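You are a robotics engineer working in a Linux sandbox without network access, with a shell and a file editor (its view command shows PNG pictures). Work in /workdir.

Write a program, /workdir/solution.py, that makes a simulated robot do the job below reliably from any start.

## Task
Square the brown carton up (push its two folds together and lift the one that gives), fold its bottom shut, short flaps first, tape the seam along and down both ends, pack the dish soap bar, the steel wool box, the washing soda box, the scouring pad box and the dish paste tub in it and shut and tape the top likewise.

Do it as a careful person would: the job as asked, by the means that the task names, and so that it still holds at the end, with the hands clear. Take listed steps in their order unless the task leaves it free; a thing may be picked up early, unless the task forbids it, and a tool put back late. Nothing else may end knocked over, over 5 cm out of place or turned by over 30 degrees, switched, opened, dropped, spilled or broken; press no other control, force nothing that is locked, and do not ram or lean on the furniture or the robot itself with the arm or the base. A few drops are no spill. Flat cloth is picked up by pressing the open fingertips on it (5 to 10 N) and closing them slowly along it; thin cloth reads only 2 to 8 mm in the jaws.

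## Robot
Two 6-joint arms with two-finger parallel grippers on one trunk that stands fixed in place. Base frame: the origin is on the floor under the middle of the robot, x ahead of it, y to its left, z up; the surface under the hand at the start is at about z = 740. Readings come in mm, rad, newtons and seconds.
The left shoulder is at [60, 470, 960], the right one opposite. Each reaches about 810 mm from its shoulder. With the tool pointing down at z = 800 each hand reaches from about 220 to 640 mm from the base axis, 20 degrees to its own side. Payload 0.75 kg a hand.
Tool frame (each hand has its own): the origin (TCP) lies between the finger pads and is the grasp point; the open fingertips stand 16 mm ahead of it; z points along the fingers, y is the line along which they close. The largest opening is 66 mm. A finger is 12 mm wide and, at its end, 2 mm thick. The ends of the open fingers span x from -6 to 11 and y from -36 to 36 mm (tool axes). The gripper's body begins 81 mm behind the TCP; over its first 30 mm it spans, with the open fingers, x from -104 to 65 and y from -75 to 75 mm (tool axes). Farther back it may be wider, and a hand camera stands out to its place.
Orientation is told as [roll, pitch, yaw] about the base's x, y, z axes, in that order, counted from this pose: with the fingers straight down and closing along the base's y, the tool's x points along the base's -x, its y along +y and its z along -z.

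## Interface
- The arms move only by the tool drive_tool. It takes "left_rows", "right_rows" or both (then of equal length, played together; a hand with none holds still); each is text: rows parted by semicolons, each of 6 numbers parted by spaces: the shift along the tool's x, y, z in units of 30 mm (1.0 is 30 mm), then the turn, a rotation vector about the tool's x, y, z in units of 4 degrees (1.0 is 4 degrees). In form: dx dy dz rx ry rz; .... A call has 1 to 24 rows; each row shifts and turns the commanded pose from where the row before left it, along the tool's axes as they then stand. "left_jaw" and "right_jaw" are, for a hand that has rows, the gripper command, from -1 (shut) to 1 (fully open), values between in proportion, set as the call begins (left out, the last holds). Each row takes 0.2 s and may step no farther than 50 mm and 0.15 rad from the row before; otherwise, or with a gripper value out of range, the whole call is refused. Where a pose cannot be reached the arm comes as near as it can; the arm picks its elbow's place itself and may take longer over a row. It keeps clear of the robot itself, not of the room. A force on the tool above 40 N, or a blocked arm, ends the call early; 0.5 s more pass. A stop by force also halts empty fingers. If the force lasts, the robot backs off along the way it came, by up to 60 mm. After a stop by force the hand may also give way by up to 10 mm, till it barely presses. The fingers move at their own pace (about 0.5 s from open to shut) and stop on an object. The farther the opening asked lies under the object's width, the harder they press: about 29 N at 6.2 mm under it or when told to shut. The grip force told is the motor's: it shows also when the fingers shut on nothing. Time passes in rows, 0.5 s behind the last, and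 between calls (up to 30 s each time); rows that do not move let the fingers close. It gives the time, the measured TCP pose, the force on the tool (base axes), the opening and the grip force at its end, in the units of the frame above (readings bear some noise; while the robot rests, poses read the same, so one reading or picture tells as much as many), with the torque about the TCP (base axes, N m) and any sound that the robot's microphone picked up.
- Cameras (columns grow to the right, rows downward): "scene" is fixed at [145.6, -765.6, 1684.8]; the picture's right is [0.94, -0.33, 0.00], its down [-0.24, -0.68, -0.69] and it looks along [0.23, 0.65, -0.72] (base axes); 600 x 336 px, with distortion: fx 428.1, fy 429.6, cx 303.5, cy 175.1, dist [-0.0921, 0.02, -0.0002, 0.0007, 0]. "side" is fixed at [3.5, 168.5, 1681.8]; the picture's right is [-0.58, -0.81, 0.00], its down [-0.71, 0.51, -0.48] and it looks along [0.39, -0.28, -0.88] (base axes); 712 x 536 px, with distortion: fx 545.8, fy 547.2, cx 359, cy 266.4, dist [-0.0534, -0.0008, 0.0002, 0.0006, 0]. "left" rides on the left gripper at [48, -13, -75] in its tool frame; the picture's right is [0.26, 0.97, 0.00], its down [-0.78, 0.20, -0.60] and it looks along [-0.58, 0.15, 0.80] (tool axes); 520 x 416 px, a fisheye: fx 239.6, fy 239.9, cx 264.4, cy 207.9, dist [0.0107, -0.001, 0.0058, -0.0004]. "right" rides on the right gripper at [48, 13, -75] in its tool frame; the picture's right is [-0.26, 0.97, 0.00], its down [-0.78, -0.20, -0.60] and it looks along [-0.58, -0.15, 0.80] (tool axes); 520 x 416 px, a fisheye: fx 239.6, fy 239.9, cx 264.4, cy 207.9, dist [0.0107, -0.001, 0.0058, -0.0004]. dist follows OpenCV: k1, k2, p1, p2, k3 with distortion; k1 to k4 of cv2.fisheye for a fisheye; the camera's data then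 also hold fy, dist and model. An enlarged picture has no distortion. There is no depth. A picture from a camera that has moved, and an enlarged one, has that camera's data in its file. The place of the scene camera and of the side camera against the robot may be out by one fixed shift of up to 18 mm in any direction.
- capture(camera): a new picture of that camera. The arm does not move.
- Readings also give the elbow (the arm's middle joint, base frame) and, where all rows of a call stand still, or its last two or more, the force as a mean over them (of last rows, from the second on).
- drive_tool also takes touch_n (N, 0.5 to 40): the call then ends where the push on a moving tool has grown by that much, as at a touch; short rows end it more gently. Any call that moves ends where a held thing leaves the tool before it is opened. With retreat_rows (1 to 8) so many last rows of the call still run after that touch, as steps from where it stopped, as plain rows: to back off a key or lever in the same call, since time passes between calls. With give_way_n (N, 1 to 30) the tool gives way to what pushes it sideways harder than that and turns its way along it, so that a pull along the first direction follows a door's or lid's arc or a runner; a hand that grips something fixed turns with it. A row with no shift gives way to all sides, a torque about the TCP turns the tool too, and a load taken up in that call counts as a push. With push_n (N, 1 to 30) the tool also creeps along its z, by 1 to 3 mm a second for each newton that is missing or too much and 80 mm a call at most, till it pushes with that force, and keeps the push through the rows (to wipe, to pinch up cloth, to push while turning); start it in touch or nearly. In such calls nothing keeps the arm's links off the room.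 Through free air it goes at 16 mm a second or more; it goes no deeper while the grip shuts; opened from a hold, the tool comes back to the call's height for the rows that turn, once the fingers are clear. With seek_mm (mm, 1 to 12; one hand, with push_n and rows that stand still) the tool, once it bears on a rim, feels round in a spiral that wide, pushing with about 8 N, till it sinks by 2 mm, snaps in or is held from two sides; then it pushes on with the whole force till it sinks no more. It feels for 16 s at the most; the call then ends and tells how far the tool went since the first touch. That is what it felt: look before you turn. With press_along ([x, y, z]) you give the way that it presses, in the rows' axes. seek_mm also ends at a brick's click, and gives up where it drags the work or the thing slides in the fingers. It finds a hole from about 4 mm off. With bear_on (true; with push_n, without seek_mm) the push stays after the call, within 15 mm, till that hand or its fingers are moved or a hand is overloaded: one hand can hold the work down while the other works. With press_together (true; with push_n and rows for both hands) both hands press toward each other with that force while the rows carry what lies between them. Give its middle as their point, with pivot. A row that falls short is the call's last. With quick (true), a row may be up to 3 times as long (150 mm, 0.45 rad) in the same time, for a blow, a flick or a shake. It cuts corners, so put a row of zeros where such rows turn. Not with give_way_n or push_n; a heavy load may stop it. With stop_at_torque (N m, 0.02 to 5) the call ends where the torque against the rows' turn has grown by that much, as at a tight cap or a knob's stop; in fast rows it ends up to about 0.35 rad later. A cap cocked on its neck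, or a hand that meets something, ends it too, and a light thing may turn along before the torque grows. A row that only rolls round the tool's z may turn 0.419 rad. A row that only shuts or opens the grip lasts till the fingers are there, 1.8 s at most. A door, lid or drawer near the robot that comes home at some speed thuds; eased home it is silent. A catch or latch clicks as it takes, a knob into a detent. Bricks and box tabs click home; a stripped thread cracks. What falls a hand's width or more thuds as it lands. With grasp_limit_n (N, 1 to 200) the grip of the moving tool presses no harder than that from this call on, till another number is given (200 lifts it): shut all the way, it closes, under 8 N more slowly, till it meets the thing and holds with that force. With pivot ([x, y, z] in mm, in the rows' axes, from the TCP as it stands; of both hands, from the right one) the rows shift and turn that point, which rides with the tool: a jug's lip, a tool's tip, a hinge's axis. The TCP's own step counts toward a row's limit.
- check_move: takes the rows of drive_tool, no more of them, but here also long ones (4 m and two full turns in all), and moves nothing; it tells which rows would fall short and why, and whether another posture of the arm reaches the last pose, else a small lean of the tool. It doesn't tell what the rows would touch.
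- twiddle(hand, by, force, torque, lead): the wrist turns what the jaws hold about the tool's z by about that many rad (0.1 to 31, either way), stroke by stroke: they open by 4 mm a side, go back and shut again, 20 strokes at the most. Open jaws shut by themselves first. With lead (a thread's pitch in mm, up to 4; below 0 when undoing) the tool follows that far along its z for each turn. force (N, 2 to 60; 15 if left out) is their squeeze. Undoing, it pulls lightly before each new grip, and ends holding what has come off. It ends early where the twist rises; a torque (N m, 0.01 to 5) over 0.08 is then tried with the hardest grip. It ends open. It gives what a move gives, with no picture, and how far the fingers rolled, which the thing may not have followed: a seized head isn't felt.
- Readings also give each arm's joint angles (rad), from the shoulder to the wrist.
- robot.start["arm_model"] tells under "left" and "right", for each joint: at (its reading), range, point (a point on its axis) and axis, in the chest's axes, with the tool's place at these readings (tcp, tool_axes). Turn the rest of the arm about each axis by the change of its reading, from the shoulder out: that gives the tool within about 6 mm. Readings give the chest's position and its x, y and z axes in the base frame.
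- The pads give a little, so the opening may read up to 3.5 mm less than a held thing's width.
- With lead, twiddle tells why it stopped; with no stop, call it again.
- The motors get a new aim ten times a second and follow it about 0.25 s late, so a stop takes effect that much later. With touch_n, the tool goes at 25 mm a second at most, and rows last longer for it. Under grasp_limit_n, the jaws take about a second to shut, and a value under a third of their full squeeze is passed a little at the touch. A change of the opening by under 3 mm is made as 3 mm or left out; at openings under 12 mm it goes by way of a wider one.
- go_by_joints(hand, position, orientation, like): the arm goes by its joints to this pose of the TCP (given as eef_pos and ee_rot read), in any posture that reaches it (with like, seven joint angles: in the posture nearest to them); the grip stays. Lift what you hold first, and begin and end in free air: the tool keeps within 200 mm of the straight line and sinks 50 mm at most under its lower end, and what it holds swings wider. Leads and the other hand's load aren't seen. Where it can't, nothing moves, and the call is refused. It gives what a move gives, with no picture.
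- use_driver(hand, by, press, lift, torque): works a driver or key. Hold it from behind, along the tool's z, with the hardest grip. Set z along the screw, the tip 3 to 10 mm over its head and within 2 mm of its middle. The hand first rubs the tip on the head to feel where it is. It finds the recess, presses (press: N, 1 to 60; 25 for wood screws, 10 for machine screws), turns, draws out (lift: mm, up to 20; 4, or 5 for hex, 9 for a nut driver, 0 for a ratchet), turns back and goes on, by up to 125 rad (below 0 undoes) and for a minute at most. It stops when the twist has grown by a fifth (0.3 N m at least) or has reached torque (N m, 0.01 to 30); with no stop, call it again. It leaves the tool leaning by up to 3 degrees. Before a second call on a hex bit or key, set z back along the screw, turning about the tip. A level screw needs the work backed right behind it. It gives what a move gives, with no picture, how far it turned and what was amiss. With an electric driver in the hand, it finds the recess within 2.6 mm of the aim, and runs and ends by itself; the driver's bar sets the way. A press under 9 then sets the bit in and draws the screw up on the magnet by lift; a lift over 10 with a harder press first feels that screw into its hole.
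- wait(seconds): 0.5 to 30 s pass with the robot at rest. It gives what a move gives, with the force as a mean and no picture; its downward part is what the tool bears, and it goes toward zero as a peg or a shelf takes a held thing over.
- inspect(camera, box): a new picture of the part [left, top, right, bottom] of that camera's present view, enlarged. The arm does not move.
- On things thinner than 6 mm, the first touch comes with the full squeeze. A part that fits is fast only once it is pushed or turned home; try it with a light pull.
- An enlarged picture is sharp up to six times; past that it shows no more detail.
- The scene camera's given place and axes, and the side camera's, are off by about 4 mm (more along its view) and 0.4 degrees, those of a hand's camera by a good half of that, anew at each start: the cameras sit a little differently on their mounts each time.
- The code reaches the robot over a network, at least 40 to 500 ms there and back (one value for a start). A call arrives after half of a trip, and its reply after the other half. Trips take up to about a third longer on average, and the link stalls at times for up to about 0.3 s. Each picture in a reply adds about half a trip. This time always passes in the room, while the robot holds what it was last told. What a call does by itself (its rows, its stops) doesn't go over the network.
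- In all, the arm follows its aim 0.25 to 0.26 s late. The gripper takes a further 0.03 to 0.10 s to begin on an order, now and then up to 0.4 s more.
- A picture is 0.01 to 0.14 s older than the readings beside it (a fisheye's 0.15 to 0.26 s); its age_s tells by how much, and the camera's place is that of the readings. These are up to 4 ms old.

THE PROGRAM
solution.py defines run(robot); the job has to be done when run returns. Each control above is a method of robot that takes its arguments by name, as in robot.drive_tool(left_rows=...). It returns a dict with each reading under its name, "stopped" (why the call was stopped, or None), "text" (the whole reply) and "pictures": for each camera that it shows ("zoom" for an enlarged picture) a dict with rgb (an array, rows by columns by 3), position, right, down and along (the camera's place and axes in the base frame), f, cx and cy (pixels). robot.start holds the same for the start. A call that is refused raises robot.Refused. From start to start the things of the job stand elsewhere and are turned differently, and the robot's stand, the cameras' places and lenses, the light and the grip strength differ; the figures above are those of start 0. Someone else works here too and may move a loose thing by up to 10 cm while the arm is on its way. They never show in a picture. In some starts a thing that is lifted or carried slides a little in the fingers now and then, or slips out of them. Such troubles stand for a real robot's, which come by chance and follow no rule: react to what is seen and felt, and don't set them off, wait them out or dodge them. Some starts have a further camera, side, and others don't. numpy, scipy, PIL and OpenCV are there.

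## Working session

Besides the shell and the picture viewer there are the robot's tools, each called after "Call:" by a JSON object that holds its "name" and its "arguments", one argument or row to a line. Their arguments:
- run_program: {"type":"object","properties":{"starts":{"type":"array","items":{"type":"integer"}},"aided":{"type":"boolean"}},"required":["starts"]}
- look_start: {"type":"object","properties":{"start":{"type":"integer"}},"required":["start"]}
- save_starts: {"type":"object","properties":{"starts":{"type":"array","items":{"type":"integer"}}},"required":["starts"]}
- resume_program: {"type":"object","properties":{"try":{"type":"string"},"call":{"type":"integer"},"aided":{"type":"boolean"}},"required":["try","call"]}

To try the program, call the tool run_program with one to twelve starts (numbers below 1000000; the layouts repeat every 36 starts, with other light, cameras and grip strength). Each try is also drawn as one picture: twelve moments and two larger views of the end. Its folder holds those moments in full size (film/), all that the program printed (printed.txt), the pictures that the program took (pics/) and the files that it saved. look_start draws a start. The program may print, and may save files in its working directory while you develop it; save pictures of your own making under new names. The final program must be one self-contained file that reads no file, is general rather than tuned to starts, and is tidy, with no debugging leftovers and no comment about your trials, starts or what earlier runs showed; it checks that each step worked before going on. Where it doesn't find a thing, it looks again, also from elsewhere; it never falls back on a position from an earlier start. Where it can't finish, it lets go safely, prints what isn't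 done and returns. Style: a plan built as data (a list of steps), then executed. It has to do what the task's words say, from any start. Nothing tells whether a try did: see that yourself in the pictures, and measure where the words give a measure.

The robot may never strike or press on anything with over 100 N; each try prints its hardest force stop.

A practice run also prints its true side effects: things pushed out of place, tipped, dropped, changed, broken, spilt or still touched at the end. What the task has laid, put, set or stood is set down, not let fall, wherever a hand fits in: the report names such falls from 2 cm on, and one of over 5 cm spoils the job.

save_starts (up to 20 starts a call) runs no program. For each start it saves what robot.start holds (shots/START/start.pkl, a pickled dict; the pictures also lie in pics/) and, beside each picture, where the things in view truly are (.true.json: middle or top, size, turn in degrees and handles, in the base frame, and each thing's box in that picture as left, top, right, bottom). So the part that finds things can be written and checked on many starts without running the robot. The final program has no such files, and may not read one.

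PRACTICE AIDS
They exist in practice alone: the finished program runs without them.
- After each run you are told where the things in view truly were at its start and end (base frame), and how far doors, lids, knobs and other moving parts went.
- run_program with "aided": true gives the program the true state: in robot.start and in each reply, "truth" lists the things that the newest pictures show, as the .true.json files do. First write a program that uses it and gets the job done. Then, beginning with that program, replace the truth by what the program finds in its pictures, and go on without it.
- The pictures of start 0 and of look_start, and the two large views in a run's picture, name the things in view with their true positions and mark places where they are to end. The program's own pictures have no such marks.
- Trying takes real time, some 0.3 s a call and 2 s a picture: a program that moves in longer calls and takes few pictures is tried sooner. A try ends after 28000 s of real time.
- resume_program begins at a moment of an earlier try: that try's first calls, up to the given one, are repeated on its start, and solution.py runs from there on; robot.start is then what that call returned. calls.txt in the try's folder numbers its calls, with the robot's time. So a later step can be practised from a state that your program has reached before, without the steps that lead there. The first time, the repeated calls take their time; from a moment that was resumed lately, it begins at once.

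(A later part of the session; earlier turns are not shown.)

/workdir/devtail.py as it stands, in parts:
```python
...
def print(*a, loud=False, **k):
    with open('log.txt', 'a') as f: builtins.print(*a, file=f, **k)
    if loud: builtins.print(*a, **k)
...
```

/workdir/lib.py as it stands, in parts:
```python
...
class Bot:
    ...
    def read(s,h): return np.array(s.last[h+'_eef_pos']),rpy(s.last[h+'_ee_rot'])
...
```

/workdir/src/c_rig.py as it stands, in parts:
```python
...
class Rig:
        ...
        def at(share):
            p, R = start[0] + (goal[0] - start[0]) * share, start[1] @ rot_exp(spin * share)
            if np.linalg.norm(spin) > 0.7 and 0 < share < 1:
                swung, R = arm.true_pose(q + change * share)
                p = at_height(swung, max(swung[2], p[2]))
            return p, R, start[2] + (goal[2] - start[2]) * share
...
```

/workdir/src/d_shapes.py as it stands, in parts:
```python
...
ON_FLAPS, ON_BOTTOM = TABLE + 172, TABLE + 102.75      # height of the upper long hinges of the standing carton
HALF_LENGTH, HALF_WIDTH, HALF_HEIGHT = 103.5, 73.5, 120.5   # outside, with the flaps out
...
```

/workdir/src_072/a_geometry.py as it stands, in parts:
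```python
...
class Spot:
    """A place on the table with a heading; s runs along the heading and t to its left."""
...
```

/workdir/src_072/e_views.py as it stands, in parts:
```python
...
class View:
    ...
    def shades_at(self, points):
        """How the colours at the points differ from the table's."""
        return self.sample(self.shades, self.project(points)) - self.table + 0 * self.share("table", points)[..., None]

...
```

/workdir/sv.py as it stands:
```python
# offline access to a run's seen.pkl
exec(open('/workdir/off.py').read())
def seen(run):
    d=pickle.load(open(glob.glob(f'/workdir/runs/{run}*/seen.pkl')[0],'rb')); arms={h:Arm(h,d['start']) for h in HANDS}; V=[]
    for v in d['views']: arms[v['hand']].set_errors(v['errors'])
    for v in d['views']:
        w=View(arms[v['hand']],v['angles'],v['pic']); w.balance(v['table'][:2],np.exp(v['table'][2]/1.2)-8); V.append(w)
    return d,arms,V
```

View /workdir/v/a.png

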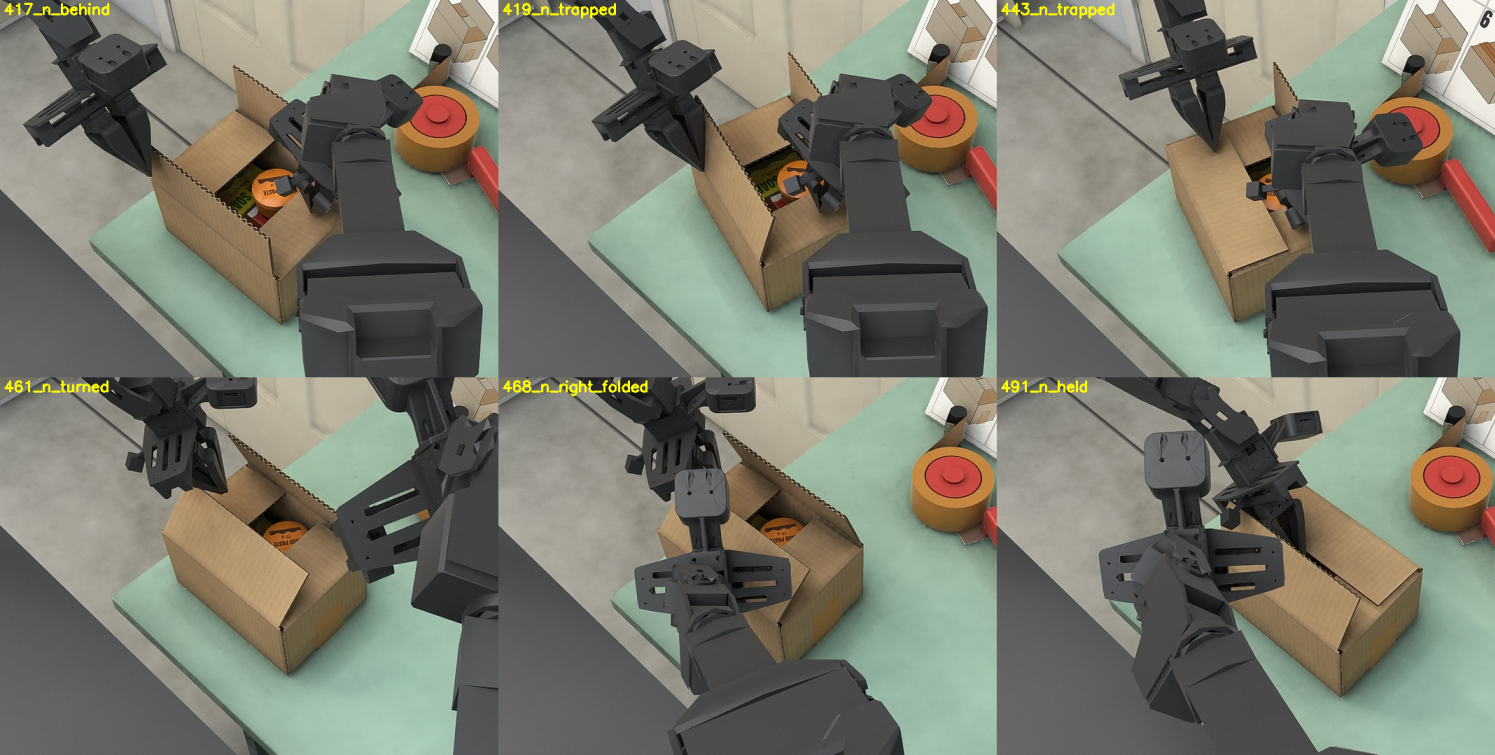

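```bash
cd /workdir && grep -h " turned:" runs/07[23]*/log.txt | sed 's/.*\(w[0-9]*\) .*box/\1 box/' | cut -c1-4 | sort | uniq -c; sed -n '3,60p' runs/073_start849/log.txt | cut -c1-220; ls runs/073_start849/*_n_* | head -30
```

```text
      1 w0 b
     72 w2 b
      7 w3 b
== 1 draw the tape gun nearer done at call 37 t=56
   eyes #45 washing soda box: [452.44, -155.99, 263.5] 0.89
   eyes #45 dish paste tub: [608.49, -148.79, 0.44] 0.81
   eyes #45 scouring pad box: [522.06, -168.68, 268.13] 0.67
   eyes #45 steel wool box: [369.81, -187.15, 87.03] 0.83
   eyes #45 dish soap bar: [367.7, -117.32, 347.65] 0.3
   eyes #53 dish soap bar: [281.28, -161.44, 259.18] 0.71
   eyes #55 dish paste tub: [610.48, -146.74, 349.91] 0.79
   eyes #58 last dish paste tub: [608.36, -149.4, 0.51] 0.72 [-2.12, -2.66]
   rig 59 reached [-0.6  0.4  0.5]
#61 taken: l[ 323.6  274.9 1077.8] d[-5.2  2.7  3.6] F[-0. -1. -0.] w66 r[ 607.8 -147.2  760.9] d[-2.6 -0.3 -4.1] F[-11.  -7.   2.] w55 
#66 set down: l[ 323.5  274.7 1077.8] d[-5.3  2.5  3.6] F[ 1. -1.  0.] w66 r[ 609.4 -224.2  762.1] d[ 1.4 -0.2 -0.9] F[ 1. -0.  1.] w55 
   eyes #70 scouring pad box: [522.05, -169.39, 267.26] 0.69
   eyes #75 last scouring pad box: [521.9, -170.12, 267.54] 0.68 [-0.15, -0.73]
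   rig 76 reached [-0.6 -2.2 -1.4]
#81 taken: l[ 323.5  274.8 1078. ] d[-5.4  2.6  3.7] F[ 0.  0. -0.] w66 r[ 522.7 -141.8  769.8] d[-0.5  1.6  0.8] F[6. 2. 1.] w48 
#89 set down: l[ 323.3  274.8 1078.1] d[-5.5  2.6  3.8] F[-0. -1.  0.] w66 r[ 597.2 -297.5  770.4] d[0.7 1.6 3.4] F[2. 1. 3.] w48  box[351.  60. 746.] 73
   eyes #93 washing soda box: [452.62, -155.78, 261.6] 0.92
   eyes #97 last washing soda box: [452.18, -155.68, 262.38] 0.9 [-0.44, 0.1]
   rig 98 reached [1.6 1.1 0.8]
#102 taken: l[ 323.3  274.8 1078.2] d[-5.5  2.6  3.9] F[-1. -0.  0.] w66 r[ 456.5 -135.5  766.2] d[ 0.9 -0.6  0.4] F[-0.  0.  0.] w44 
#108 set down: l[ 323.3  274.8 1078.2] d[-5.5  2.6  3.9] F[ 0.  0. -0.] w66 r[ 612.  -370.6  766.9] d[ 1.3 -0.3  3. ] F[ 0. -0.  2.] w44 
   eyes #112 dish soap bar: [290.65, -163.48, 80.69] 0.39
   eyes #112 dish soap bar: [290.65, -163.48, 80.69] 0.39
   eyes #114 dish soap bar: [289.98, -163.68, 80.79] 0.36
   eyes #114 dish soap bar: [289.98, -163.68, 80.79] 0.36
   eyes #116 dish soap bar: [282.38, -161.94, 78.59] 0.56
   eyes #116 dish soap bar: [282.38, -161.94, 78.59] 0.56
   eyes #124 washing soda box: [590.86, -375.21, 191.17] 0.96
   eyes #124 dish paste tub: [608.85, -224.36, 351.33] 0.81
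   eyes #124 scouring pad box: [570.39, -288.34, 160.41] 0.86
   eyes #124 steel wool box: [369.62, -187.13, 86.88] 0.84
   eyes #124 dish soap bar: [281.61, -161.83, 79.86] 0.45
   eyes #132 dish soap bar: [280.98, -161.54, 259.37] 0.72
   eyes #134 dish soap bar: [289.17, -163.63, 78.8] 0.34
   eyes #134 dish soap bar: [289.17, -163.63, 78.8] 0.34
   eyes #136 dish soap bar: [289.25, -163.29, 80.67] 0.33
   eyes #136 dish soap bar: [289.25, -163.29, 80.67] 0.33
   eyes #138 dish soap bar: [282.17, -161.91, 78.45] 0.54
   eyes #138 dish soap bar: [282.17, -161.91, 78.45] 0.54
   eyes #146 washing soda box: [590.96, -375.35, 191.4] 0.96
   eyes #146 dish paste tub: [608.91, -224.43, 351.71] 0.83
   eyes #146 scouring pad box: [570.48, -288.43, 160.35] 0.86
   eyes #146 steel wool box: [369.69, -187.27, 86.94] 0.84
   eyes #146 dish soap bar: [281.48, -161.86, 79.56] 0.45
   eyes #154 dish soap bar: [281.25, -161.48, 259.35] 0.7
   eyes #156 dish soap bar: [279.9, -162.67, 259.48] 0.48
   eyes #156 dish soap bar: [279.9, -162.67, 259.48] 0.48
   eyes #158 dish soap bar: [280.65, -162.36, 79.36] 0.47
   eyes #158 dish soap bar: [280.65, -162.36, 79.36] 0.47
   eyes #160 dish soap bar: [281.7, -162.18, 77.97] 0.57
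   eyes #160 dish soap bar: [281.7, -162.18, 77.97] 0.57
   eyes #168 washing soda box: [591.0, -375.2, 191.19] 0.96
   eyes #168 dish paste tub: [608.95, -224.34, 351.01] 0.81
   eyes #168 scouring pad box: [570.5, -288.38, 160.33] 0.86
   eyes #168 steel wool box: [369.85, -187.19, 86.97] 0.85
   eyes #168 dish soap bar: [281.93, -161.96, 79.96] 0.44
   eyes #176 dish soap bar: [281.3, -161.38, 259.32] 0.69
runs/073_start849/061_n_taken.png
runs/073_start849/066_n_set_down.png
runs/073_start849/081_n_taken.png
runs/073_start849/089_n_set_down.png
runs/073_start849/102_n_taken.png
runs/073_start849/108_n_set_down.png
runs/073_start849/265_n_trouble.png
runs/073_start849/440_n_trouble.png
runs/073_start849/614_n_trouble.png
```

```bash
cd /workdir && cat src/d_shapes.py | sed -n '60,170p'; cat src/f_calibrate.py | sed -n '28,90p'; cat > tv3.py <<'E'
import sys
exec(open('/workdir/sv.py').read())
d,arms,V=seen(sys.argv[1])
ims=[]
for n in map(int,sys.argv[2:]):
    f=[x for x in d['finds'] if x[1]==n][-1]
    v=V[f[2][-1]]
    ims.append(v.lens['rgb'][:,:,::-1])
while len(ims)%3: ims.append(ims[0]*0)
cv2.imwrite('v/a.png',np.vstack([np.hstack(ims[i:i+3]) for i in range(0,len(ims),3)]))
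E
python3 tv3.py 073_start849 112 114 116 124 132 156
```

```text
    return [drum(793.5 * Z, 37.3, 1), block(vec(-125, -26, 769), vec(127, 18.5, 35))]


def gun_bulk():
    """Roughly the room that the whole lying gun takes."""
    return [drum(TABLE * Z, 58, 58), block(vec(75, -30, 768), vec(100, 95, 56)), block(vec(-120, -26, 768), vec(146, 28, 48))]


class Good:
    """One of the things to pack: its size, and the colours of its label's ground and ink."""

    def __init__(self, name, size, ground, ink, is_round=False):
        self.name, self.size, self.is_round = name, vec(*size), is_round
        self.ground, self.ink = vec(*ground), vec(*ink)

    def shape(self, foot=TABLE):
        if self.is_round:
            return [drum(foot * Z, self.size[0] / 2, self.size[2])]
        return [block((foot + self.size[2] / 2) * Z, self.size)]

    def on_its_side(self):
        return Good(self.name, self.size[[0, 2, 1]], self.ground, self.ink)

    def label(self, s, t):
        """How far these points of its top lie outside the rim, and their colour: two lines of text and a band."""
        half = self.size / 2
        outside = np.hypot(s, t) - half[0] if self.is_round else np.maximum(abs(s) - half[0], abs(t) - half[1])
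        s, t = (abs(s) / 19, t / 14) if self.is_round else (abs(s) / half[0], t / half[1])
        inked = sum(share * (abs(t - middle) < tall) * (s < wide)
                    for share, middle, tall, wide in ((0.65, 0.44, 0.24, 0.86), (0.3, -0.16, 0.14, 0.42), (1, -0.83, 0.2, 1.03)))
        return outside, self.ground + inked[..., None] * (self.ink - self.ground)


WHITE, GREEN = (220, 228, 226), (88, 155, 102)
SOAP = Good("dish soap bar", (80, 50, 30), (225, 228, 105), GREEN)
WOOL = Good("steel wool box", (75, 50, 40), (90, 140, 215), WHITE)
SODA = Good("washing soda box", (70, 45, 36), (205, 85, 75), WHITE)
PADS = Good("scouring pad box", (80, 50, 38), WHITE, GREEN)
TUB = Good("dish paste tub", (57, 57, 38), (235, 165, 80), (125, 80, 60), is_round=True)
GOODS = (SODA, TUB, PADS, WOOL, SOAP)                  # the easiest to tell first


def solids(shape, spot):
    return [spot.place(prism) for prism in shape]


def placed(shape, pose):
    return solids(shape, Spot(pose[:2], pose[2]))


def edge_points(shape, spacing):
    """Points along all edges of a shape, as pairs of corner numbers and the share of the way between them."""
    pairs, first = [], 0
    for prism in shape:
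        count = prism.shape[1]
        ring, following = first + np.arange(count), first + (np.arange(count) + 1) % count
        pairs += [np.c_[ring, following], np.c_[ring, following] + count, np.c_[ring, ring + count]]
        first += 2 * count
    pairs, corners = np.concatenate(pairs), corners_of(shape)
    counts = np.round(np.linalg.norm(corners[pairs[:, 0]] - corners[pairs[:, 1]], axis=1) / spacing + 0.1).astype(int)
    return np.repeat(pairs, counts, axis=0), np.concatenate([(np.arange(n) + 0.5) / max(n, 1) for n in counts])[:, None]


def corners_of(shape):
    return np.concatenate([prism.reshape(-1, 3) for prism in shape])


def between(corners, pairs, shares):
    return corners[pairs[:, 0]] * (1 - shares) + corners[pairs[:, 1]] * shares


def struck(shape, eye, points, depth=np.inf):
    """Which of the rays from the eye through the points meet the shape, before that multiple of their length."""
    hit = np.zeros(len(points), bool)
    for ring, other in shape:
        cap = np.cross(ring[1] - ring[0], ring[2] - ring[1])
        normals = np.vstack([np.cross(np.roll(ring, -1, axis=0) - ring, other - ring), cap, cap])
        anchors = np.vstack([ring, ring[0], other[0]])
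        normals *= np.sign(((anchors - (ring + other).mean(0) / 2) * normals).sum(1))[:, None]
        slopes = (points - eye) @ normals.T + 1e-9
        reach = ((anchors - eye) * normals).sum(1) / slopes
        enter = np.where(slopes < 0, reach, 0).max(1)
        hit |= enter < np.minimum(np.where(slopes > 0, reach, np.inf).min(1), depth)
    return hit


def covered(shape, points):
    """Which of the points lie over or under the shape."""
    return struck(shape, 1e6 * Z, points.reshape(-1, 3)).reshape(points.shape[:-1])


def outline(shape, eye, spacing, hidden_by=()):
    """The edge points of a shape that stand against the background, and the way out from each."""
    pairs, shares = edge_points(shape, spacing)
    corners = corners_of(shape)
    out = np.cross(corners[pairs[:, 1]] - corners[pairs[:, 0]], between(corners, pairs, shares) - eye)
    out /= np.linalg.norm(out, axis=1)[:, None]
    pairs, shares, out = np.r_[pairs, pairs], np.r_[shares, shares], np.r_[out, -out]
    for margin in (0.3, 3.5):
        free = ~struck(shape, eye, between(corners, pairs, shares) + margin * out)
        pairs, shares, out = pairs[free], shares[free], out[free]
    free = ~struck(hidden_by, eye, between(corners, pairs, shares), 1)
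    return pairs[free], shares[free], out[free]
        values = adjust(errors, values, scales, 5, prior)
    for reach in (10, 5) if rough else (10, 5, 3):
        matched = [(view, k, *match(view, bodies, things[k][1], reach)) for k, bodies in enumerate(unpack(values)) for view in views]
        values = adjust(errors, values, scales, reach / 3, prior)
    tally = np.zeros((len(things), 2))
    corners = [corners_of(bodies) for bodies in unpack(values)]
    for view, k, matches, count in matched:
        tally[k] += (abs(misses(view, corners[k], matches)) < 2.5).sum(), count + 1
    return values[34:].reshape(-1, 3), (tally[:, 0] / tally[:, 1]).min()


def bare_table(views):
    """Which points of the table's map show its bare top in most of the views."""
    shares = np.ma.masked_invalid([view.share("table", MAP) for view in views])
    return np.ma.median(shares, axis=0).filled(0) > 0.5


def blurred(image):
    return cv2.GaussianBlur(image, (0, 0), 0.7)


def label_match(image, good, yaw):
    """How well the good's label, turned so, matches at each place of a top view with pixels of 3 mm."""
    x, y = np.meshgrid(np.arange(-51, 52, 3.0), np.arange(-51, 52, 3.0))
    outside, colour = good.label(x * cos(yaw) + y * sin(yaw), y * cos(yaw) - x * sin(yaw))
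    window = (outside < 4 * good.is_round).astype(np.float32)
    pattern = blurred((shades(colour) - shades(TABLE_COLOUR)) * (outside < 0)[..., None])
    pattern = ((pattern - pattern[window > 0].mean(0) / 2) * window[..., None]).astype(np.float32)
    sums = cv2.filter2D(image, -1, window)[17:-17, 17:-17]
    level = sums / window.sum() / 2
    power = cv2.matchTemplate((image ** 2).sum(2), window, cv2.TM_CCORR) - 1.5 * (level * sums).sum(2)
    product = cv2.matchTemplate(image, pattern, cv2.TM_CCORR) - level @ pattern.sum((0, 1))
    return product / np.sqrt((abs(power) + 0.5) * (pattern ** 2).sum())


def spot_good(views, good, middle, span, others, foot=TABLE):
    """The pose within the span of the middle at which the good's label and outline fit best, and how well (0 to 1)."""
    xs, ys = (np.arange(m - span - 51, m + span + 52, 3.0) for m in middle[:2])
    grid = np.stack(np.meshgrid(xs, ys, foot + good.size[2]), -1)[:, :, 0]
    layers = np.array([view.shades_at(grid) for view in views])
    for view, layer in zip(views, layers):
        layer[struck(others, view.eye, grid.reshape(-1, 3), 1).reshape(grid.shape[:2])] = np.nan
    image = blurred(np.ma.median(np.ma.masked_invalid(layers), axis=0).filled(0).astype(np.float32))
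    scores = np.array([label_match(image, good, yaw) for yaw in range(0, 360, 10)])
    fits, grid = [], grid[17:-17, 17:-17]
    scores[:, covered(others, grid)] = -1
    for _ in range(2 + span // 35):
        turned, row, column = np.unravel_index(scores.argmax(), scores.shape)
        place = grid[row, column]
        nearest = sorted(views, key=lambda view: np.linalg.norm(view.eye - place))[:4]
        pose, share, count = refine(nearest, lambda values: placed(good.shape(foot), values), "not table",
                                    vec(*place[:2], 10 * turned), vec(4, 4, 6), others)
        fits.append(((2 * scores.max() + share * min(1, count / 40)) / 3, *pose))
        scores[:, np.linalg.norm(grid - place, axis=2) < 35] = -1
    return vec(*max(fits)[1:]), max(fits)[0]
```

View /workdir/v/a.png

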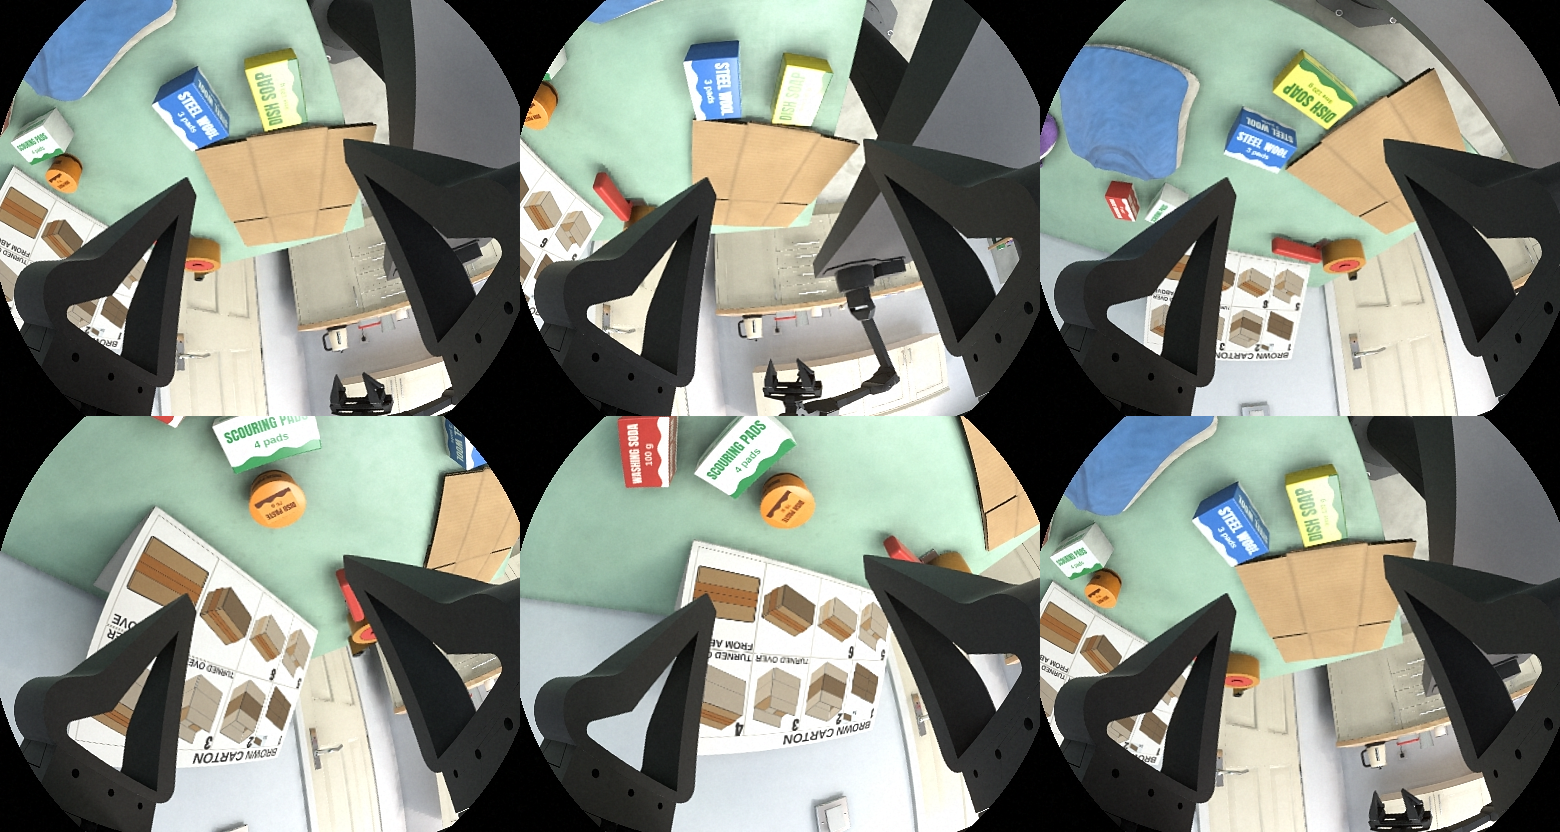

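```bash
cd /workdir && cat gs.py; python3 gs.py 073 | tail -60; sed -n '/TROUBLE in 27/,+14p' runs/073_start545/log.txt | cut -c1-220; grep -B14 "TROUBLE in 27" runs/073_start545/log.txt | cut -c1-220
```

```text
"""python3 gs.py 072 : scores of the goods finder against the truth"""
import pickle,sys,glob,numpy as np
from collections import defaultdict
class U(pickle.Unpickler):
    def find_class(s,m,n):
        try: return super().find_class(m,n)
        except Exception: return type(n,(),{})
G=defaultdict(list)
for r in sorted(sum((glob.glob(f'/workdir/runs/{a}_*') for a in sys.argv[1:]),[])):
    d=U(open(r+'/seen.pkl','rb')).load()
    for tag,n,vs,f in d['finds']:
        if tag.split()[-1] in ('bar','box','tub'):
            t=[t for k,T in d['truth'] if k<=n for t in T if t['name']==tag.replace('last ','')]
            if t and not t[-1].get('tilt',0)>20: G[tag,len(vs)>3,np.linalg.norm(np.array(t[-1]['centre'][:2])-f[0][:2])<14].append(round(float(f[1]),2))
for k in sorted(G): print(k,len(G[k]),sorted(G[k])[:7],np.median(G[k]),max(G[k]))
('dish paste tub', False, np.False_) 4 [0.31, 0.66, 0.72, 0.83] 0.69 0.83
('dish paste tub', False, np.True_) 19 [0.62, 0.65, 0.66, 0.67, 0.67, 0.68, 0.7] 0.7 0.86
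('dish paste tub', True, np.False_) 1 [0.86] 0.86 0.86
('dish paste tub', True, np.True_) 34 [0.8, 0.8, 0.8, 0.8, 0.8, 0.8, 0.8] 0.81 0.88
('dish soap bar', False, np.False_) 2 [0.27, 0.95] 0.61 0.95
('dish soap bar', False, np.True_) 148 [0.33, 0.33, 0.33, 0.33, 0.33, 0.33, 0.33] 0.43 0.95
('dish soap bar', True, np.False_) 4 [0.28, 0.29, 0.29, 0.3] 0.29 0.3
('dish soap bar', True, np.True_) 57 [0.37, 0.41, 0.41, 0.41, 0.41, 0.42, 0.42] 0.68 0.79
('last dish paste tub', False, np.False_) 3 [0.19, 0.63, 0.68] 0.63 0.68
('last dish paste tub', False, np.True_) 13 [0.61, 0.61, 0.63, 0.64, 0.64, 0.64, 0.64] 0.64 0.76
('last dish soap bar', False, np.False_) 2 [0.21, 0.6] 0.40499999999999997 0.6
('last dish soap bar', False, np.True_) 14 [0.46, 0.48, 0.5, 0.51, 0.51, 0.51, 0.53] 0.545 0.76
('last scouring pad box', False, np.False_) 3 [0.59, 0.59, 0.65] 0.59 0.65
('last scouring pad box', False, np.True_) 19 [0.47, 0.51, 0.53, 0.53, 0.55, 0.57, 0.59] 0.6 0.82
('last steel wool box', False, np.True_) 17 [0.55, 0.57, 0.57, 0.57, 0.58, 0.6, 0.62] 0.63 0.89
('last washing soda box', False, np.False_) 3 [0.42, 0.64, 0.73] 0.64 0.73
('last washing soda box', False, np.True_) 15 [0.33, 0.63, 0.64, 0.64, 0.65, 0.66, 0.67] 0.67 0.9
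('scouring pad box', False, np.False_) 2 [0.68, 0.8] 0.74 0.8
('scouring pad box', False, np.True_) 29 [0.6, 0.6, 0.61, 0.63, 0.65, 0.66, 0.67] 0.71 0.9
('scouring pad box', True, np.False_) 1 [0.71] 0.71 0.71
('scouring pad box', True, np.True_) 34 [0.67, 0.7, 0.72, 0.75, 0.78, 0.79, 0.8] 0.86 0.89
('steel wool box', False, np.True_) 17 [0.69, 0.72, 0.8, 0.81, 0.82, 0.83, 0.87] 0.89 0.93
('steel wool box', True, np.True_) 35 [0.74, 0.76, 0.77, 0.77, 0.8, 0.8, 0.83] 0.84 0.9
('washing soda box', False, np.False_) 1 [0.95] 0.95 0.95
('washing soda box', False, np.True_) 18 [0.85, 0.86, 0.89, 0.9, 0.91, 0.91, 0.92] 0.92 0.97
('washing soda box', True, np.False_) 1 [0.91] 0.91 0.91
('washing soda box', True, np.True_) 34 [0.83, 0.87, 0.88, 0.88, 0.89, 0.89, 0.9] 0.96 0.96
TROUBLE in 27 put the tape gun back : the fingers do not get round the handle of the tape gun call 849 t=1751
#850 trouble: r[ 622.4 -222.9  777.6] d[ 4.3 -0.5  9.4] F[2. 1. 2.] w56 Kb=90 Kt=90 Lt=90 Rt=90 box[371.   13.5 792. ] 134
Could not put the tape gun back: the fingers do not get round the handle of the tape gun
   eyes #855 standing carton: [366.44, 11.34, 133.81, 84.97, 89.11, 87.98, 90.05, 87.13, 0.0, 0.0] 0.99 380
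   eyes #857 tape gun: [676.15, -66.14, 60.57] 0.99 117
   rig 860 reached [3.  1.1 1.7]
#864 gripped: r[ 616.9 -222.5  767.8] d[-0.3 -0.1 -0.2] F[-1. -0. -0.] w22 Kb=90 Kt=90 Lt=90 Rt=90 box[371.   13.5 792. ] 134
   eyes #869 tape gun: [715.69, 1.61, 60.43] 0.99 112
  IKWARN #875 right near 562 far 593 room -0.07 q4 0.52 dq 0.10 [0.25, 1.29, 0.6, 1.01, 0.58, -1.31]
  [875] right hand out of reach, approached as far as the arm can: row 15 (row 15: joint 2 at its end (1 is at the shoulder); short by 7.0 mm and 0.0 rad)
#877 swung: r[ 745.5 -196.9  787.3] d[ 0.2 -0.  -0.1] F[ 1. -1.  4.] w66 Ft=90 Lt=90 Rt=90 box[371.5  13.5 792. ] 134
  IKWARN #878 right near 511 far 585 room -0.01 q4 0.52 dq 0.11 [0.27, 1.23, 0.73, 1.09, 0.53, -1.4]
   eyes #880 tape gun: [727.08, -1.83, 81.65] 0.99 113
== 27 put the tape gun back done at call 881 t=1808
undone: ['see the bottom taped without gaps']
      rigid[106.4  -1.5 -57. ] lean 81 F[-0.9 -9.9  0.9] M[  9.3 -77.7  14. ] w224
  [822] heard: snap
#823 roll 215 -20: l[432.3  15.8 842.1] d[-1.7  2.6 -2.6] F[-2.  2. 14.] w0 r[ 558.6 -170.2 1043.4] d[ 1.7 -1.7 -4.2] F[ 4.  1. -8.] w22 Kb=90 Fb=90 Kt=90 Ft=90 Lt=90 Rt=90 box[371.   13.5 792. ] 134
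      rigid[218.3   1.1 -24.3] lean 20 F[ 1.9  3.8 -8.2] M[ -4.1 -11.4   5. ] w221
== 24 tape the top done at call 825 t=1704
   eyes #834 tape gun: [676.28, -66.0, 60.63] 0.99 118
== 25 lay the tape gun down after the top done at call 834 t=1727
   eyes #837 standing carton: [366.34, 11.24, 133.83, 85.72, 89.53, 88.47, 90.02, 87.14, 0.0, 0.0] 1.0 378
   eyes #842 tape: [[0.75, 0.67, 0.64], [-9.0, -9.0, -9.0]]
   eyes #842 tape: [[0.89, 0.79, 0.78, 0.77, 0.77, 0.8, 0.77, 0.76, 0.74, 0.75], [0.65, 0.65, 0.64, 0.63, 0.62, 0.62, 0.63, 0.6, 0.57, 0.59], [0.22, 0.31, 0.34, 0.4, 0.45, 0.37, 0.36, -9.0, -9.0, -9.0], [-9.0, -9.0, -9.0
   eyes #842 tape: [[0.16, 0.1, 0.15], [-9.0, -9.0, -9.0]]
== 26 see the top taped without gaps done at call 842 t=1739
   eyes #844 tape gun: [676.41, -66.2, 60.6] 0.99 118
   rig 849 reached [ 4.7 -0.4  9.6]
TROUBLE in 27 put the tape gun back : the fingers do not get round the handle of the tape gun call 849 t=1751
```

```bash
cd /workdir && grep -B12 -A22 "TROUBLE in 15" runs/073_start904/log.txt | cut -c1-240; cat src/c_rig.py
```

```text
   rig 302 reached [-0.1  1.4  1.1]
#305 taken: r[ 272.3 -218.6  755.4] d[-0.2 -0.5 -0.7] F[-1.  0.  2.] w50 Kb=90 Fb=90 Lb=90 Rb=90 box[314.5  15.  792. ] 180
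   eyes #307 standing carton: [310.91, 13.22, 180.12, 1.9, 11.23, -2.55, 0.41, 87.7, 0.0, 0.0] 0.85 140
   rig 310 reached [-3.7 -1.4 -8.4]
#315 down: r[264.9  55.2 788.9] d[3.8 0.  6. ] F[1. 2. 1.] w50 Kb=90 Fb=90 Lb=90 Rb=90 box[314.5  15.  792. ] 180 soap[ 46 -16 788] y0 t20
#317 let go: r[264.6  54.9 786.7] d[ 3.5 -0.3  3.8] F[1. 2. 2.] w64 Kb=90 Fb=90 Lb=90 Rb=90 box[314.5  15.5 792. ] 180 soap[ 50 -14 762] y2 t0
== 14 pack the dish soap bar at the left end done at call 318 t=683
   eyes #320 scouring pad box: [530.86, -308.27, 268.84] 0.65
   eyes #324 last scouring pad box: [529.71, -309.09, 268.37] 0.59 [-1.15, -0.83]
   rig 325 reached [1.6 1.2 0.7]
#330 taken: r[ 530.9 -283.   765.7] d[-0.5 -0.7 -1.9] F[6. 2. 0.] w48  box[314.5  15.5 792. ] 180 soap[ 50 -14 762] y2 t0
  [331] stopped in row 5 (right hand): the held thing left the tool; the commanded pose is now the measured one
TROUBLE in 15 pack the scouring pad box at the right end : a move was stopped: stopped in row 5 (right hand): the held thing left the tool; the commanded pose is now the measured one call 331 t=704
#332 trouble: l[ 337.3  270.9 1087.1] d[0. 0. 0.] F[2. 1. 3.] w66 r[ 526.8 -283.6  818.2] d[0. 0. 0.] F[-3. -0. -0.] w3  box[314.5  15.5 792. ] 180 soap[ 50 -14 762] y2 t0
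Could not pack the scouring pad box at the right end: a move was stopped: stopped in row 5 (right hand): the held thing left the tool; the commanded pose is now the measured one
#338 set down: r[ 534.9 -278.9  778.8] d[ 3.2  3.1 13. ] F[-7. -4. 17.] w0  box[314.5  15.5 792. ] 180 soap[ 50 -14 762] y2 t0
   eyes #345 standing carton: [311.36, 13.7, 180.0, -7.54, 19.21, -2.99, 0.53, 87.23, 0.0, 0.0] 0.87 301
== 13 place it for packing done at call 345 t=725
== 14 pack the dish soap bar at the left end done at call 345 t=725
   eyes #347 scouring pad box: [497.61, -299.08, 269.12] 0.61
   eyes #350 last scouring pad box: [496.54, -299.79, 268.99] 0.57 [-1.07, -0.71]
   rig 351 reached [ 5.1  3.5 11.3]
   eyes #355 scouring pad box: [499.94, -298.41, 267.12] 0.69
   rig 361 reached [ 4.4 -0.9 14.6]
   eyes #365 scouring pad box: [500.18, -298.41, 266.64] 0.67
   rig 371 reached [ 9.7 -1.3 17. ]
   eyes #375 scouring pad box: [502.49, -298.88, 265.66] 0.68
   rig 381 reached [11.7 -2.5 19.4]
   eyes #385 scouring pad box: [509.21, -298.76, 265.85] 0.63
   eyes #388 last scouring pad box: [508.38, -299.37, 264.71] 0.66 [-0.83, -0.6]
   rig 389 reached [2.9 1.2 1.8]
#394 taken: r[ 512.6 -272.4  767.8] d[1.5 0.5 0.5] F[-7. -1.  2.] w48 Rb=90 box[314.5  15.5 792. ] 180 soap[ 50 -14 762] y2 t0
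   eyes #396 standing carton: [311.3, 13.57, 180.16, -7.04, 21.32, -2.71, 0.54, 87.6, 0.0, 0.0] 0.8 143
   rig 399 reached [ 1.7 -2.7 -5. ]
#404 down: r[365.4  54.4 789.6] d[ 4.1 -1.2  3.6] F[0. 1. 3.] w48 Kb=90 Fb=90 Lb=90 Rb=90 box[314.5  15.5 792. ] 180 pad[-56 -14 782] y-2 t21 soap[ 50 -14 762] y2 t0


def wrench(R, point, force):
    """Force and moment at the TCP when a point of the tool exerts the force."""
    return np.r_[force, np.cross(R @ point, force) / 1000]


def way(place, R, force=(0, 0, 0), point=TIP):
    """A waypoint that brings a point of the tool to the place, where it exerts the force."""
    return place - R @ point, R, wrench(R, point, force)


def shifted(waypoint, shift):
    return waypoint[0] + shift, waypoint[1], waypoint[2]


def looking(hand, target, azimuth, dip, distance, roll=0):
    """A waypoint at which the hand's camera sees the target past the open fingers."""
    toward = pointing(azimuth, dip)
    return way(target - distance * toward[:, 2], toward @ about_z(np.radians(roll)) @ about_y(np.radians(12)),
               point=vec(48, -13 * SIDES[hand], -75))


PARKED = {hand: looking(hand, vec(410, 30, 790), -70 * side, 46, 480) for hand, side in SIDES.items()}


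class Rig:
    """Both arms, driven through waypoints in true coordinates."""

    def __init__(self, robot):
        self.robot, self.now = robot, robot.start
        self.arms = {hand: Arm(hand, robot.start) for hand in HANDS}
        self.sounds = ""
        for hand in HANDS:
            self.take_over(hand)

    def call(self, name, **arguments):
        reply = getattr(self.robot, name)(**arguments)
        if "left_eef_pos" in reply:
            self.now = reply
        self.sounds += " ".join(line for line in reply["text"].split("\n") if "heard" in line)
        return reply

    def reading(self, hand):
        roll, pitch, yaw = self.now[hand + "_ee_rot"]
        R = about_z(yaw) @ about_y(pitch) @ rot_exp(X * roll) @ HAND_DOWN
        return vec(*self.now[hand + "_eef_pos"]), R

    def angles(self, hand):
        arm = self.arms[hand]
        return arm.inverse(*self.reading(hand), arm.signs * np.delete(self.now[hand + "_joint angles"], 2))

    def pose(self, hand):
        return self.arms[hand].true_pose(self.angles(hand))

    def tip(self, hand, point=TIP):
        p, R = self.pose(hand)
        return p + R @ point

    def force(self, hand):
        return vec(*self.now[hand + "_force"])

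    def opening(self, hand):
        return self.now[hand + "_grip_width"]

    def aim(self, hand):
        arm = self.arms[hand]
        return (*arm.true_pose(arm.aim_q), arm.push)

    def aimed_tip(self, hand):
        p, R, _ = self.aim(hand)
        return p + R @ TIP

    def lag(self, hand):
        """How far the fingertips stand from where they were sent."""
        return self.tip(hand) - self.aimed_tip(hand)

    def take_over(self, hand):
        """Go on from the measured pose, which is what the robot is holding."""
        arm = self.arms[hand]
        arm.told, arm.aim_q = self.reading(hand), self.angles(hand)
        arm.way, arm.push = np.zeros(6), NO_PUSH

    def leg(self, hand, start, q, goal):
        """The way between two waypoints, as a function of the share done: straight, or by the joints in a wide turn."""
        arm = self.arms[hand]
        spin = rot_log(start[1].T @ goal[1])
        change = arm.true_angles(*goal[:2]) - q

        def at(share):
            p, R = start[0] + (goal[0] - start[0]) * share, start[1] @ rot_exp(spin * share)
            if np.linalg.norm(spin) > 0.7 and 0 < share < 1:
                swung, R = arm.true_pose(q + change * share)
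                p = at_height(swung, max(swung[2], p[2]))
            return p, R, start[2] + (goal[2] - start[2]) * share
        return at

    def move(self, left=(), right=(), step=30, spin=7, hold=0, jaws=None, **options):
        """Run the hands through their waypoints together. A stop on the way is a trouble."""
        routes = {hand: route for hand, route in zip(HANDS, (left, right)) if len(route)}
        rows = {hand: [(self.aim(hand), self.arms[hand].aim_q, self.arms[hand].way)] for hand in routes}
        for index in range(max(map(len, routes.values()))):
            count, legs = 1, {}
            for hand, route in routes.items():
                goal, (start, q, _) = route[min(index, len(route) - 1)], rows[hand][-1]
                legs[hand] = self.leg(hand, start, q, goal)
                marks = [legs[hand](share) for share in np.linspace(0, 1, 7)]
                for a, b in zip(marks, marks[1:]):
                    needs = (np.linalg.norm(b[0] - a[0]) / step, np.degrees(np.linalg.norm(rot_log(a[1].T @ b[1]))) / spin,
                             np.linalg.norm(b[2][:3] - a[2][:3]) / 4)
                    count = max(count, int(np.ceil(6 * max(needs) - 1e-6)))
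            for hand in routes:
                for k in range(1, count + 1):
                    waypoint, (_, before, trend) = legs[hand](k / count), rows[hand][-1]
                    q = self.arms[hand].true_angles(*waypoint[:2], before)
                    rows[hand].append((waypoint, q, np.clip(trend + (q - before) / 0.005, -1, 1)))
        self.play({hand: found[1:] + found[-1:] * hold for hand, found in rows.items()}, jaws or {}, options)

    def play(self, rows, jaws, options):
        total = len(next(iter(rows.values())))
        for part in np.array_split(np.arange(total), -(-total // 24)):
            arguments = dict(options)
            for hand in rows:
                arm, words = self.arms[hand], []
                for index in part:
                    (_, _, arm.push), arm.aim_q, arm.way = rows[hand][index]
                    (p, R), (goal_p, goal_R) = arm.told, arm.command(arm.aim_q, arm.way, arm.push)
                    shift, spin = capped(R.T @ (goal_p - p), 49), capped(rot_log(R.T @ goal_R), 0.148)
                    words.append(" ".join(f"{x:.5f}" for x in np.r_[shift / 30, np.degrees(spin) / 4]))
                    arm.told = p + R @ shift, R @ rot_exp(spin)
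                arguments[hand + "_rows"] = ";".join(words)
                if hand in jaws:
                    arguments[hand + "_jaw"] = float(np.clip(jaws[hand] / 33 - 1, -1, 1))
            reply = self.call("drive_tool", **arguments)
            if reply["stopped"] or "out of reach" in reply["text"]:
                self.regain(rows, reply)
                return require(not reply["stopped"], f"a move was stopped: {reply['stopped']}")

    def regain(self, hands, reply):
        """After a call that ended early, make the robot hold a pose that is known."""
        if "now the measured one" in reply["text"]:
            holding = {hand: [self.aim(hand)] for hand in HANDS if hand not in hands and self.arms[hand].push.any()}
            for hand in HANDS:
                self.take_over(hand)
            if holding:
                self.move(**holding, step=10)
            return
        for hand in hands:
            self.take_over(hand)
            with suppress(self.robot.Refused):
                self.call("go_by_joints", hand=hand, position=list(self.now[hand + "_eef_pos"]),
                          orientation=list(self.now[hand + "_ee_rot"]), like=list(self.now[hand + "_joint angles"]))

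    def go(self, hand, *route, jaw=None, **options):
        self.move(**{hand: route}, jaws=None if jaw is None else {hand: jaw}, **options)

    def park(self, *hands):
        """Open the hands and bring them to where they are out of the way and see the work."""
        away = [hand for hand in hands or HANDS if np.linalg.norm(self.aim(hand)[0] - PARKED[hand][0]) > 1]
        if away:
            self.move(**{hand: [PARKED[hand]] for hand in away}, jaws=dict.fromkeys(away, 66), step=40, spin=8, hold=2)

    def both(self, *stages, **options):
        """Run both hands through stages, each a function from a hand's side (1 left, -1 right) to its waypoint."""
        self.move(**{hand: [stage(side) for stage in stages] for hand, side in SIDES.items()}, **options)

    def shift(self, hand, by, **options):
        self.go(hand, shifted(self.aim(hand), by), **options)

    def grip(self, hand, width, **options):
        self.go(hand, self.aim(hand), jaw=width, hold=2, **options)

    def settle(self, *hands, within=1.5):
        """Work off what friction and sag have left of the way, in free air."""
        for _ in range(3):
            rows = {}
            for hand in hands:
                arm = self.arms[hand]
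                if np.linalg.norm(self.pose(hand)[0] - self.aim(hand)[0]) > within:
                    error = arm.aim_q - self.angles(hand)
                    large = abs(error) > 0.0015
                    arm.trim = np.clip(arm.trim + error * large * np.where(error * arm.way > 0, 1, 0.5), -0.04, 0.04)
                    rows[hand] = [(self.aim(hand), arm.aim_q, np.where(large, np.sign(error), arm.way))] * 2
            if not rows:
                return
            self.play(rows, {}, {})

    def reach_down(self, hand, waypoint, slack=9):
        """Go the last way down. Tells whether the hand got there without landing on something."""
        self.go(hand, waypoint, step=9)
        arrived = self.lag(hand)[2] < slack
        self.note("reached", self.lag(hand))
        if arrived:
            self.settle(hand)
        return arrived

    def note(self, *facts):
        pass

    def wait(self, seconds):
        self.call("wait", seconds=seconds)
```

```bash
cd /workdir && cat > tv4.py <<'E'
import sys
exec(open('/workdir/sv.py').read())
np.set_printoptions(precision=2,suppress=True,linewidth=200)
for r in sorted(glob.glob('/workdir/runs/07[23]_*')):
    d,arms,V=seen(r.split('/')[-1])
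    F=d['finds']
    idx=[i for i,x in enumerate(F) if x[0]=='tape'][::3]
    for i in idx:
        b=[x for x in F[:i] if x[0]=='standing carton' and x[3][1]>0.65][-1][3][0]
        box=Spot(b[:2],b[2]); T=[t for k,TT in d['truth'] if k<=F[i][1] for t in TT if t['name']=='brown carton'][-1]
        hinge=ON_FLAPS if T['centre'][2]>830 else ON_BOTTOM
        v=V[F[i][2][-1]]
        out=[]
        for downs in ((8,48),(75,95)):
            P=np.array([[[box.at(-HALF_LENGTH,t+dt,hinge-dn) for dt in np.linspace(-8,8,5)] for t in (0,-42,42)] for dn in np.linspace(*downs,9)])
            S=np.nanmean(v.shades_at(P.reshape(-1,3)).reshape(P.shape),axis=(0,2))
            out+= [S[0]-S[1],S[0]-S[2]]
        print(r[-12:],hinge,'tape',out[0],out[1],*(['null',out[2],out[3]] if hinge==ON_FLAPS else []))
E
python3 tv4.py 2>/dev/null
```

```text
072_start361 912.0 tape [ 0.07 -0.13  0.01] [ 0.09 -0.13  0.04] null [-0.01 -0.01 -0.03] [ 0.01 -0.02  0.04]
072_start361 842.75 tape [ 0.06 -0.09  0.06] [ 0.08 -0.11  0.04]
072_start430 912.0 tape [ 0.1  -0.19 -0.03] [ 0.11 -0.18 -0.03] null [-0.01  0.01 -0.02] [0.02 0.   0.02]
072_start430 842.75 tape [ 0.08 -0.16  0.02] [ 0.11 -0.17 -0.03]
072_start447 912.0 tape [ 0.1  -0.2  -0.06] [ 0.11 -0.2  -0.01] null [-0.02 -0.   -0.02] [ 0.01 -0.    0.05]
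072_start447 842.75 tape [ 0.09 -0.16 -0.  ] [ 0.11 -0.17  0.  ]
072_start492 912.0 tape [ 0.11 -0.16 -0.04] [ 0.11 -0.17  0.04] null [-0.   -0.   -0.03] [ 0.01 -0.02  0.02]
072_start492 842.75 tape [ 0.06 -0.15  0.06] [ 0.1  -0.15  0.03]
072_start598 912.0 tape [ 0.1  -0.19 -0.03] [ 0.11 -0.18 -0.02] null [-0.01 -0.   -0.01] [ 0.   -0.    0.05]
072_start598 842.75 tape [ 0.08 -0.14  0.01] [ 0.1  -0.15  0.01]
072_start620 912.0 tape [ 0.1  -0.18 -0.04] [ 0.12 -0.18 -0.02] null [-0.01 -0.   -0.01] [ 0.01 -0.    0.05]
072_start620 842.75 tape [ 0.08 -0.14  0.01] [ 0.1  -0.15  0.02]
072_start657 912.0 tape [ 0.09 -0.17 -0.03] [ 0.11 -0.17 -0.02] null [-0.    0.   -0.03] [ 0.01 -0.01  0.05]
072_start657 842.75 tape [ 0.09 -0.15 -0.01] [ 0.11 -0.16 -0.  ]
072_start704 912.0 tape [ 0.09 -0.16 -0.03] [ 0.1  -0.15  0.01] null [-0.01  0.   -0.02] [ 0.01 -0.    0.04]
072_start704 842.75 tape [ 0.07 -0.14  0.01] [ 0.1  -0.15  0.  ]
072_start749 912.0 tape [ 0.06 -0.12  0.03] [ 0.09 -0.11  0.02] null [-0.02  0.01  0.01] [0.01 0.01 0.05]
072_start749 842.75 tape [ 0.06 -0.09  0.05] [ 0.08 -0.1   0.06]
072_start769 912.0 tape [ 0.09 -0.17 -0.02] [ 0.1  -0.17  0.02] null [-0.01  0.   -0.01] [ 0.01 -0.    0.06]
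073_start514 912.0 tape [ 0.04 -0.05  0.08] [ 0.05 -0.04  0.14] null [-0.01 -0.   -0.02] [ 0.01 -0.    0.06]
073_start514 912.0 tape [ 0.03 -0.05  0.09] [ 0.04 -0.03  0.18] null [-0.01 -0.01 -0.03] [ 0.01 -0.    0.05]
073_start545 912.0 tape [ 0.03 -0.04  0.09] [ 0.04 -0.04  0.13] null [-0.    0.   -0.02] [0.01 0.   0.05]
073_start545 912.0 tape [ 0.03 -0.05  0.09] [ 0.04 -0.05  0.12] null [-0.01 -0.   -0.02] [ 0.01 -0.    0.04]
073_start545 912.0 tape [ 0.03 -0.06  0.07] [ 0.05 -0.05  0.1 ] null [-0.01  0.01 -0.03] [ 0.02 -0.    0.05]
073_start545 842.75 tape [ 0.05 -0.02  0.13] [ 0.05 -0.04  0.11]
073_start769 912.0 tape [ 0.08 -0.15 -0.  ] [ 0.1  -0.15  0.02] null [-0.01  0.01 -0.01] [ 0.   -0.    0.05]
073_start769 842.75 tape [ 0.08 -0.13  0.06] [ 0.1  -0.15  0.03]
073_start794 912.0 tape [ 0.12 -0.22 -0.07] [ 0.12 -0.22 -0.02] null [-0.   -0.   -0.04] [ 0.   -0.01  0.06]
073_start794 842.75 tape [ 0.07 -0.16  0.05] [ 0.11 -0.17  0.  ]
073_start810 912.0 tape [ 0.09 -0.17 -0.01] [ 0.11 -0.17 -0.01] null [-0.01  0.   -0.01] [0.01 0.   0.04]
073_start810 842.75 tape [ 0.05 -0.11  0.01] [ 0.08 -0.12 -0.01]
073_start861 912.0 tape [ 0.08 -0.16 -0.01] [ 0.1  -0.14 -0.  ] null [-0.01 -0.01 -0.01] [ 0.01 -0.01  0.02]
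073_start861 842.75 tape [ 0.06 -0.13  0.04] [ 0.09 -0.13  0.03]
073_start878 912.0 tape [ 0.11 -0.19 -0.07] [ 0.12 -0.19 -0.01] null [-0.01  0.   -0.03] [ 0.01 -0.    0.05]
073_start878 842.75 tape [ 0.09 -0.18 -0.01] [ 0.11 -0.18 -0.02]
073_start904 912.0 tape [ 0.08 -0.14 -0.02] [ 0.09 -0.13  0.01] null [-0.    0.   -0.04] [0.02 0.   0.03]
073_start904 842.75 tape [ 0.09 -0.14 -0.  ] [ 0.1  -0.14  0.  ]
073_start932 912.0 tape [-0.   -0.01  0.11] [0.03 0.   0.16] null [-0.03  0.01 -0.  ] [ 0.01 -0.    0.05]
073_start932 912.0 tape [-0.01 -0.02  0.12] [ 0.03 -0.01  0.17] null [-0.02 -0.01 -0.02] [0.01 0.01 0.04]
073_start932 912.0 tape [-0.01 -0.01  0.1 ] [ 0.03 -0.    0.17] null [-0.01 -0.   -0.04] [ 0.02 -0.    0.01]
073_start932 842.75 tape [ 0.03 -0.01  0.15] [ 0.05 -0.01  0.15]
073_start932 842.75 tape [ 0.03 -0.    0.16] [ 0.04 -0.01  0.14]
073_start932 842.75 tape [ 0.03 -0.01  0.16] [ 0.05 -0.01  0.14]
073_start955 912.0 tape [ 0.11 -0.22 -0.08] [ 0.12 -0.21 -0.03] null [-0.01  0.   -0.05] [-0.   -0.    0.05]
073_start972 912.0 tape [ 0.11 -0.22 -0.05] [ 0.12 -0.23 -0.03] null [-0.01  0.   -0.02] [ 0.01 -0.01  0.05]
073_start972 842.75 tape [ 0.08 -0.16  0.02] [ 0.1  -0.16 -0.  ]
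```

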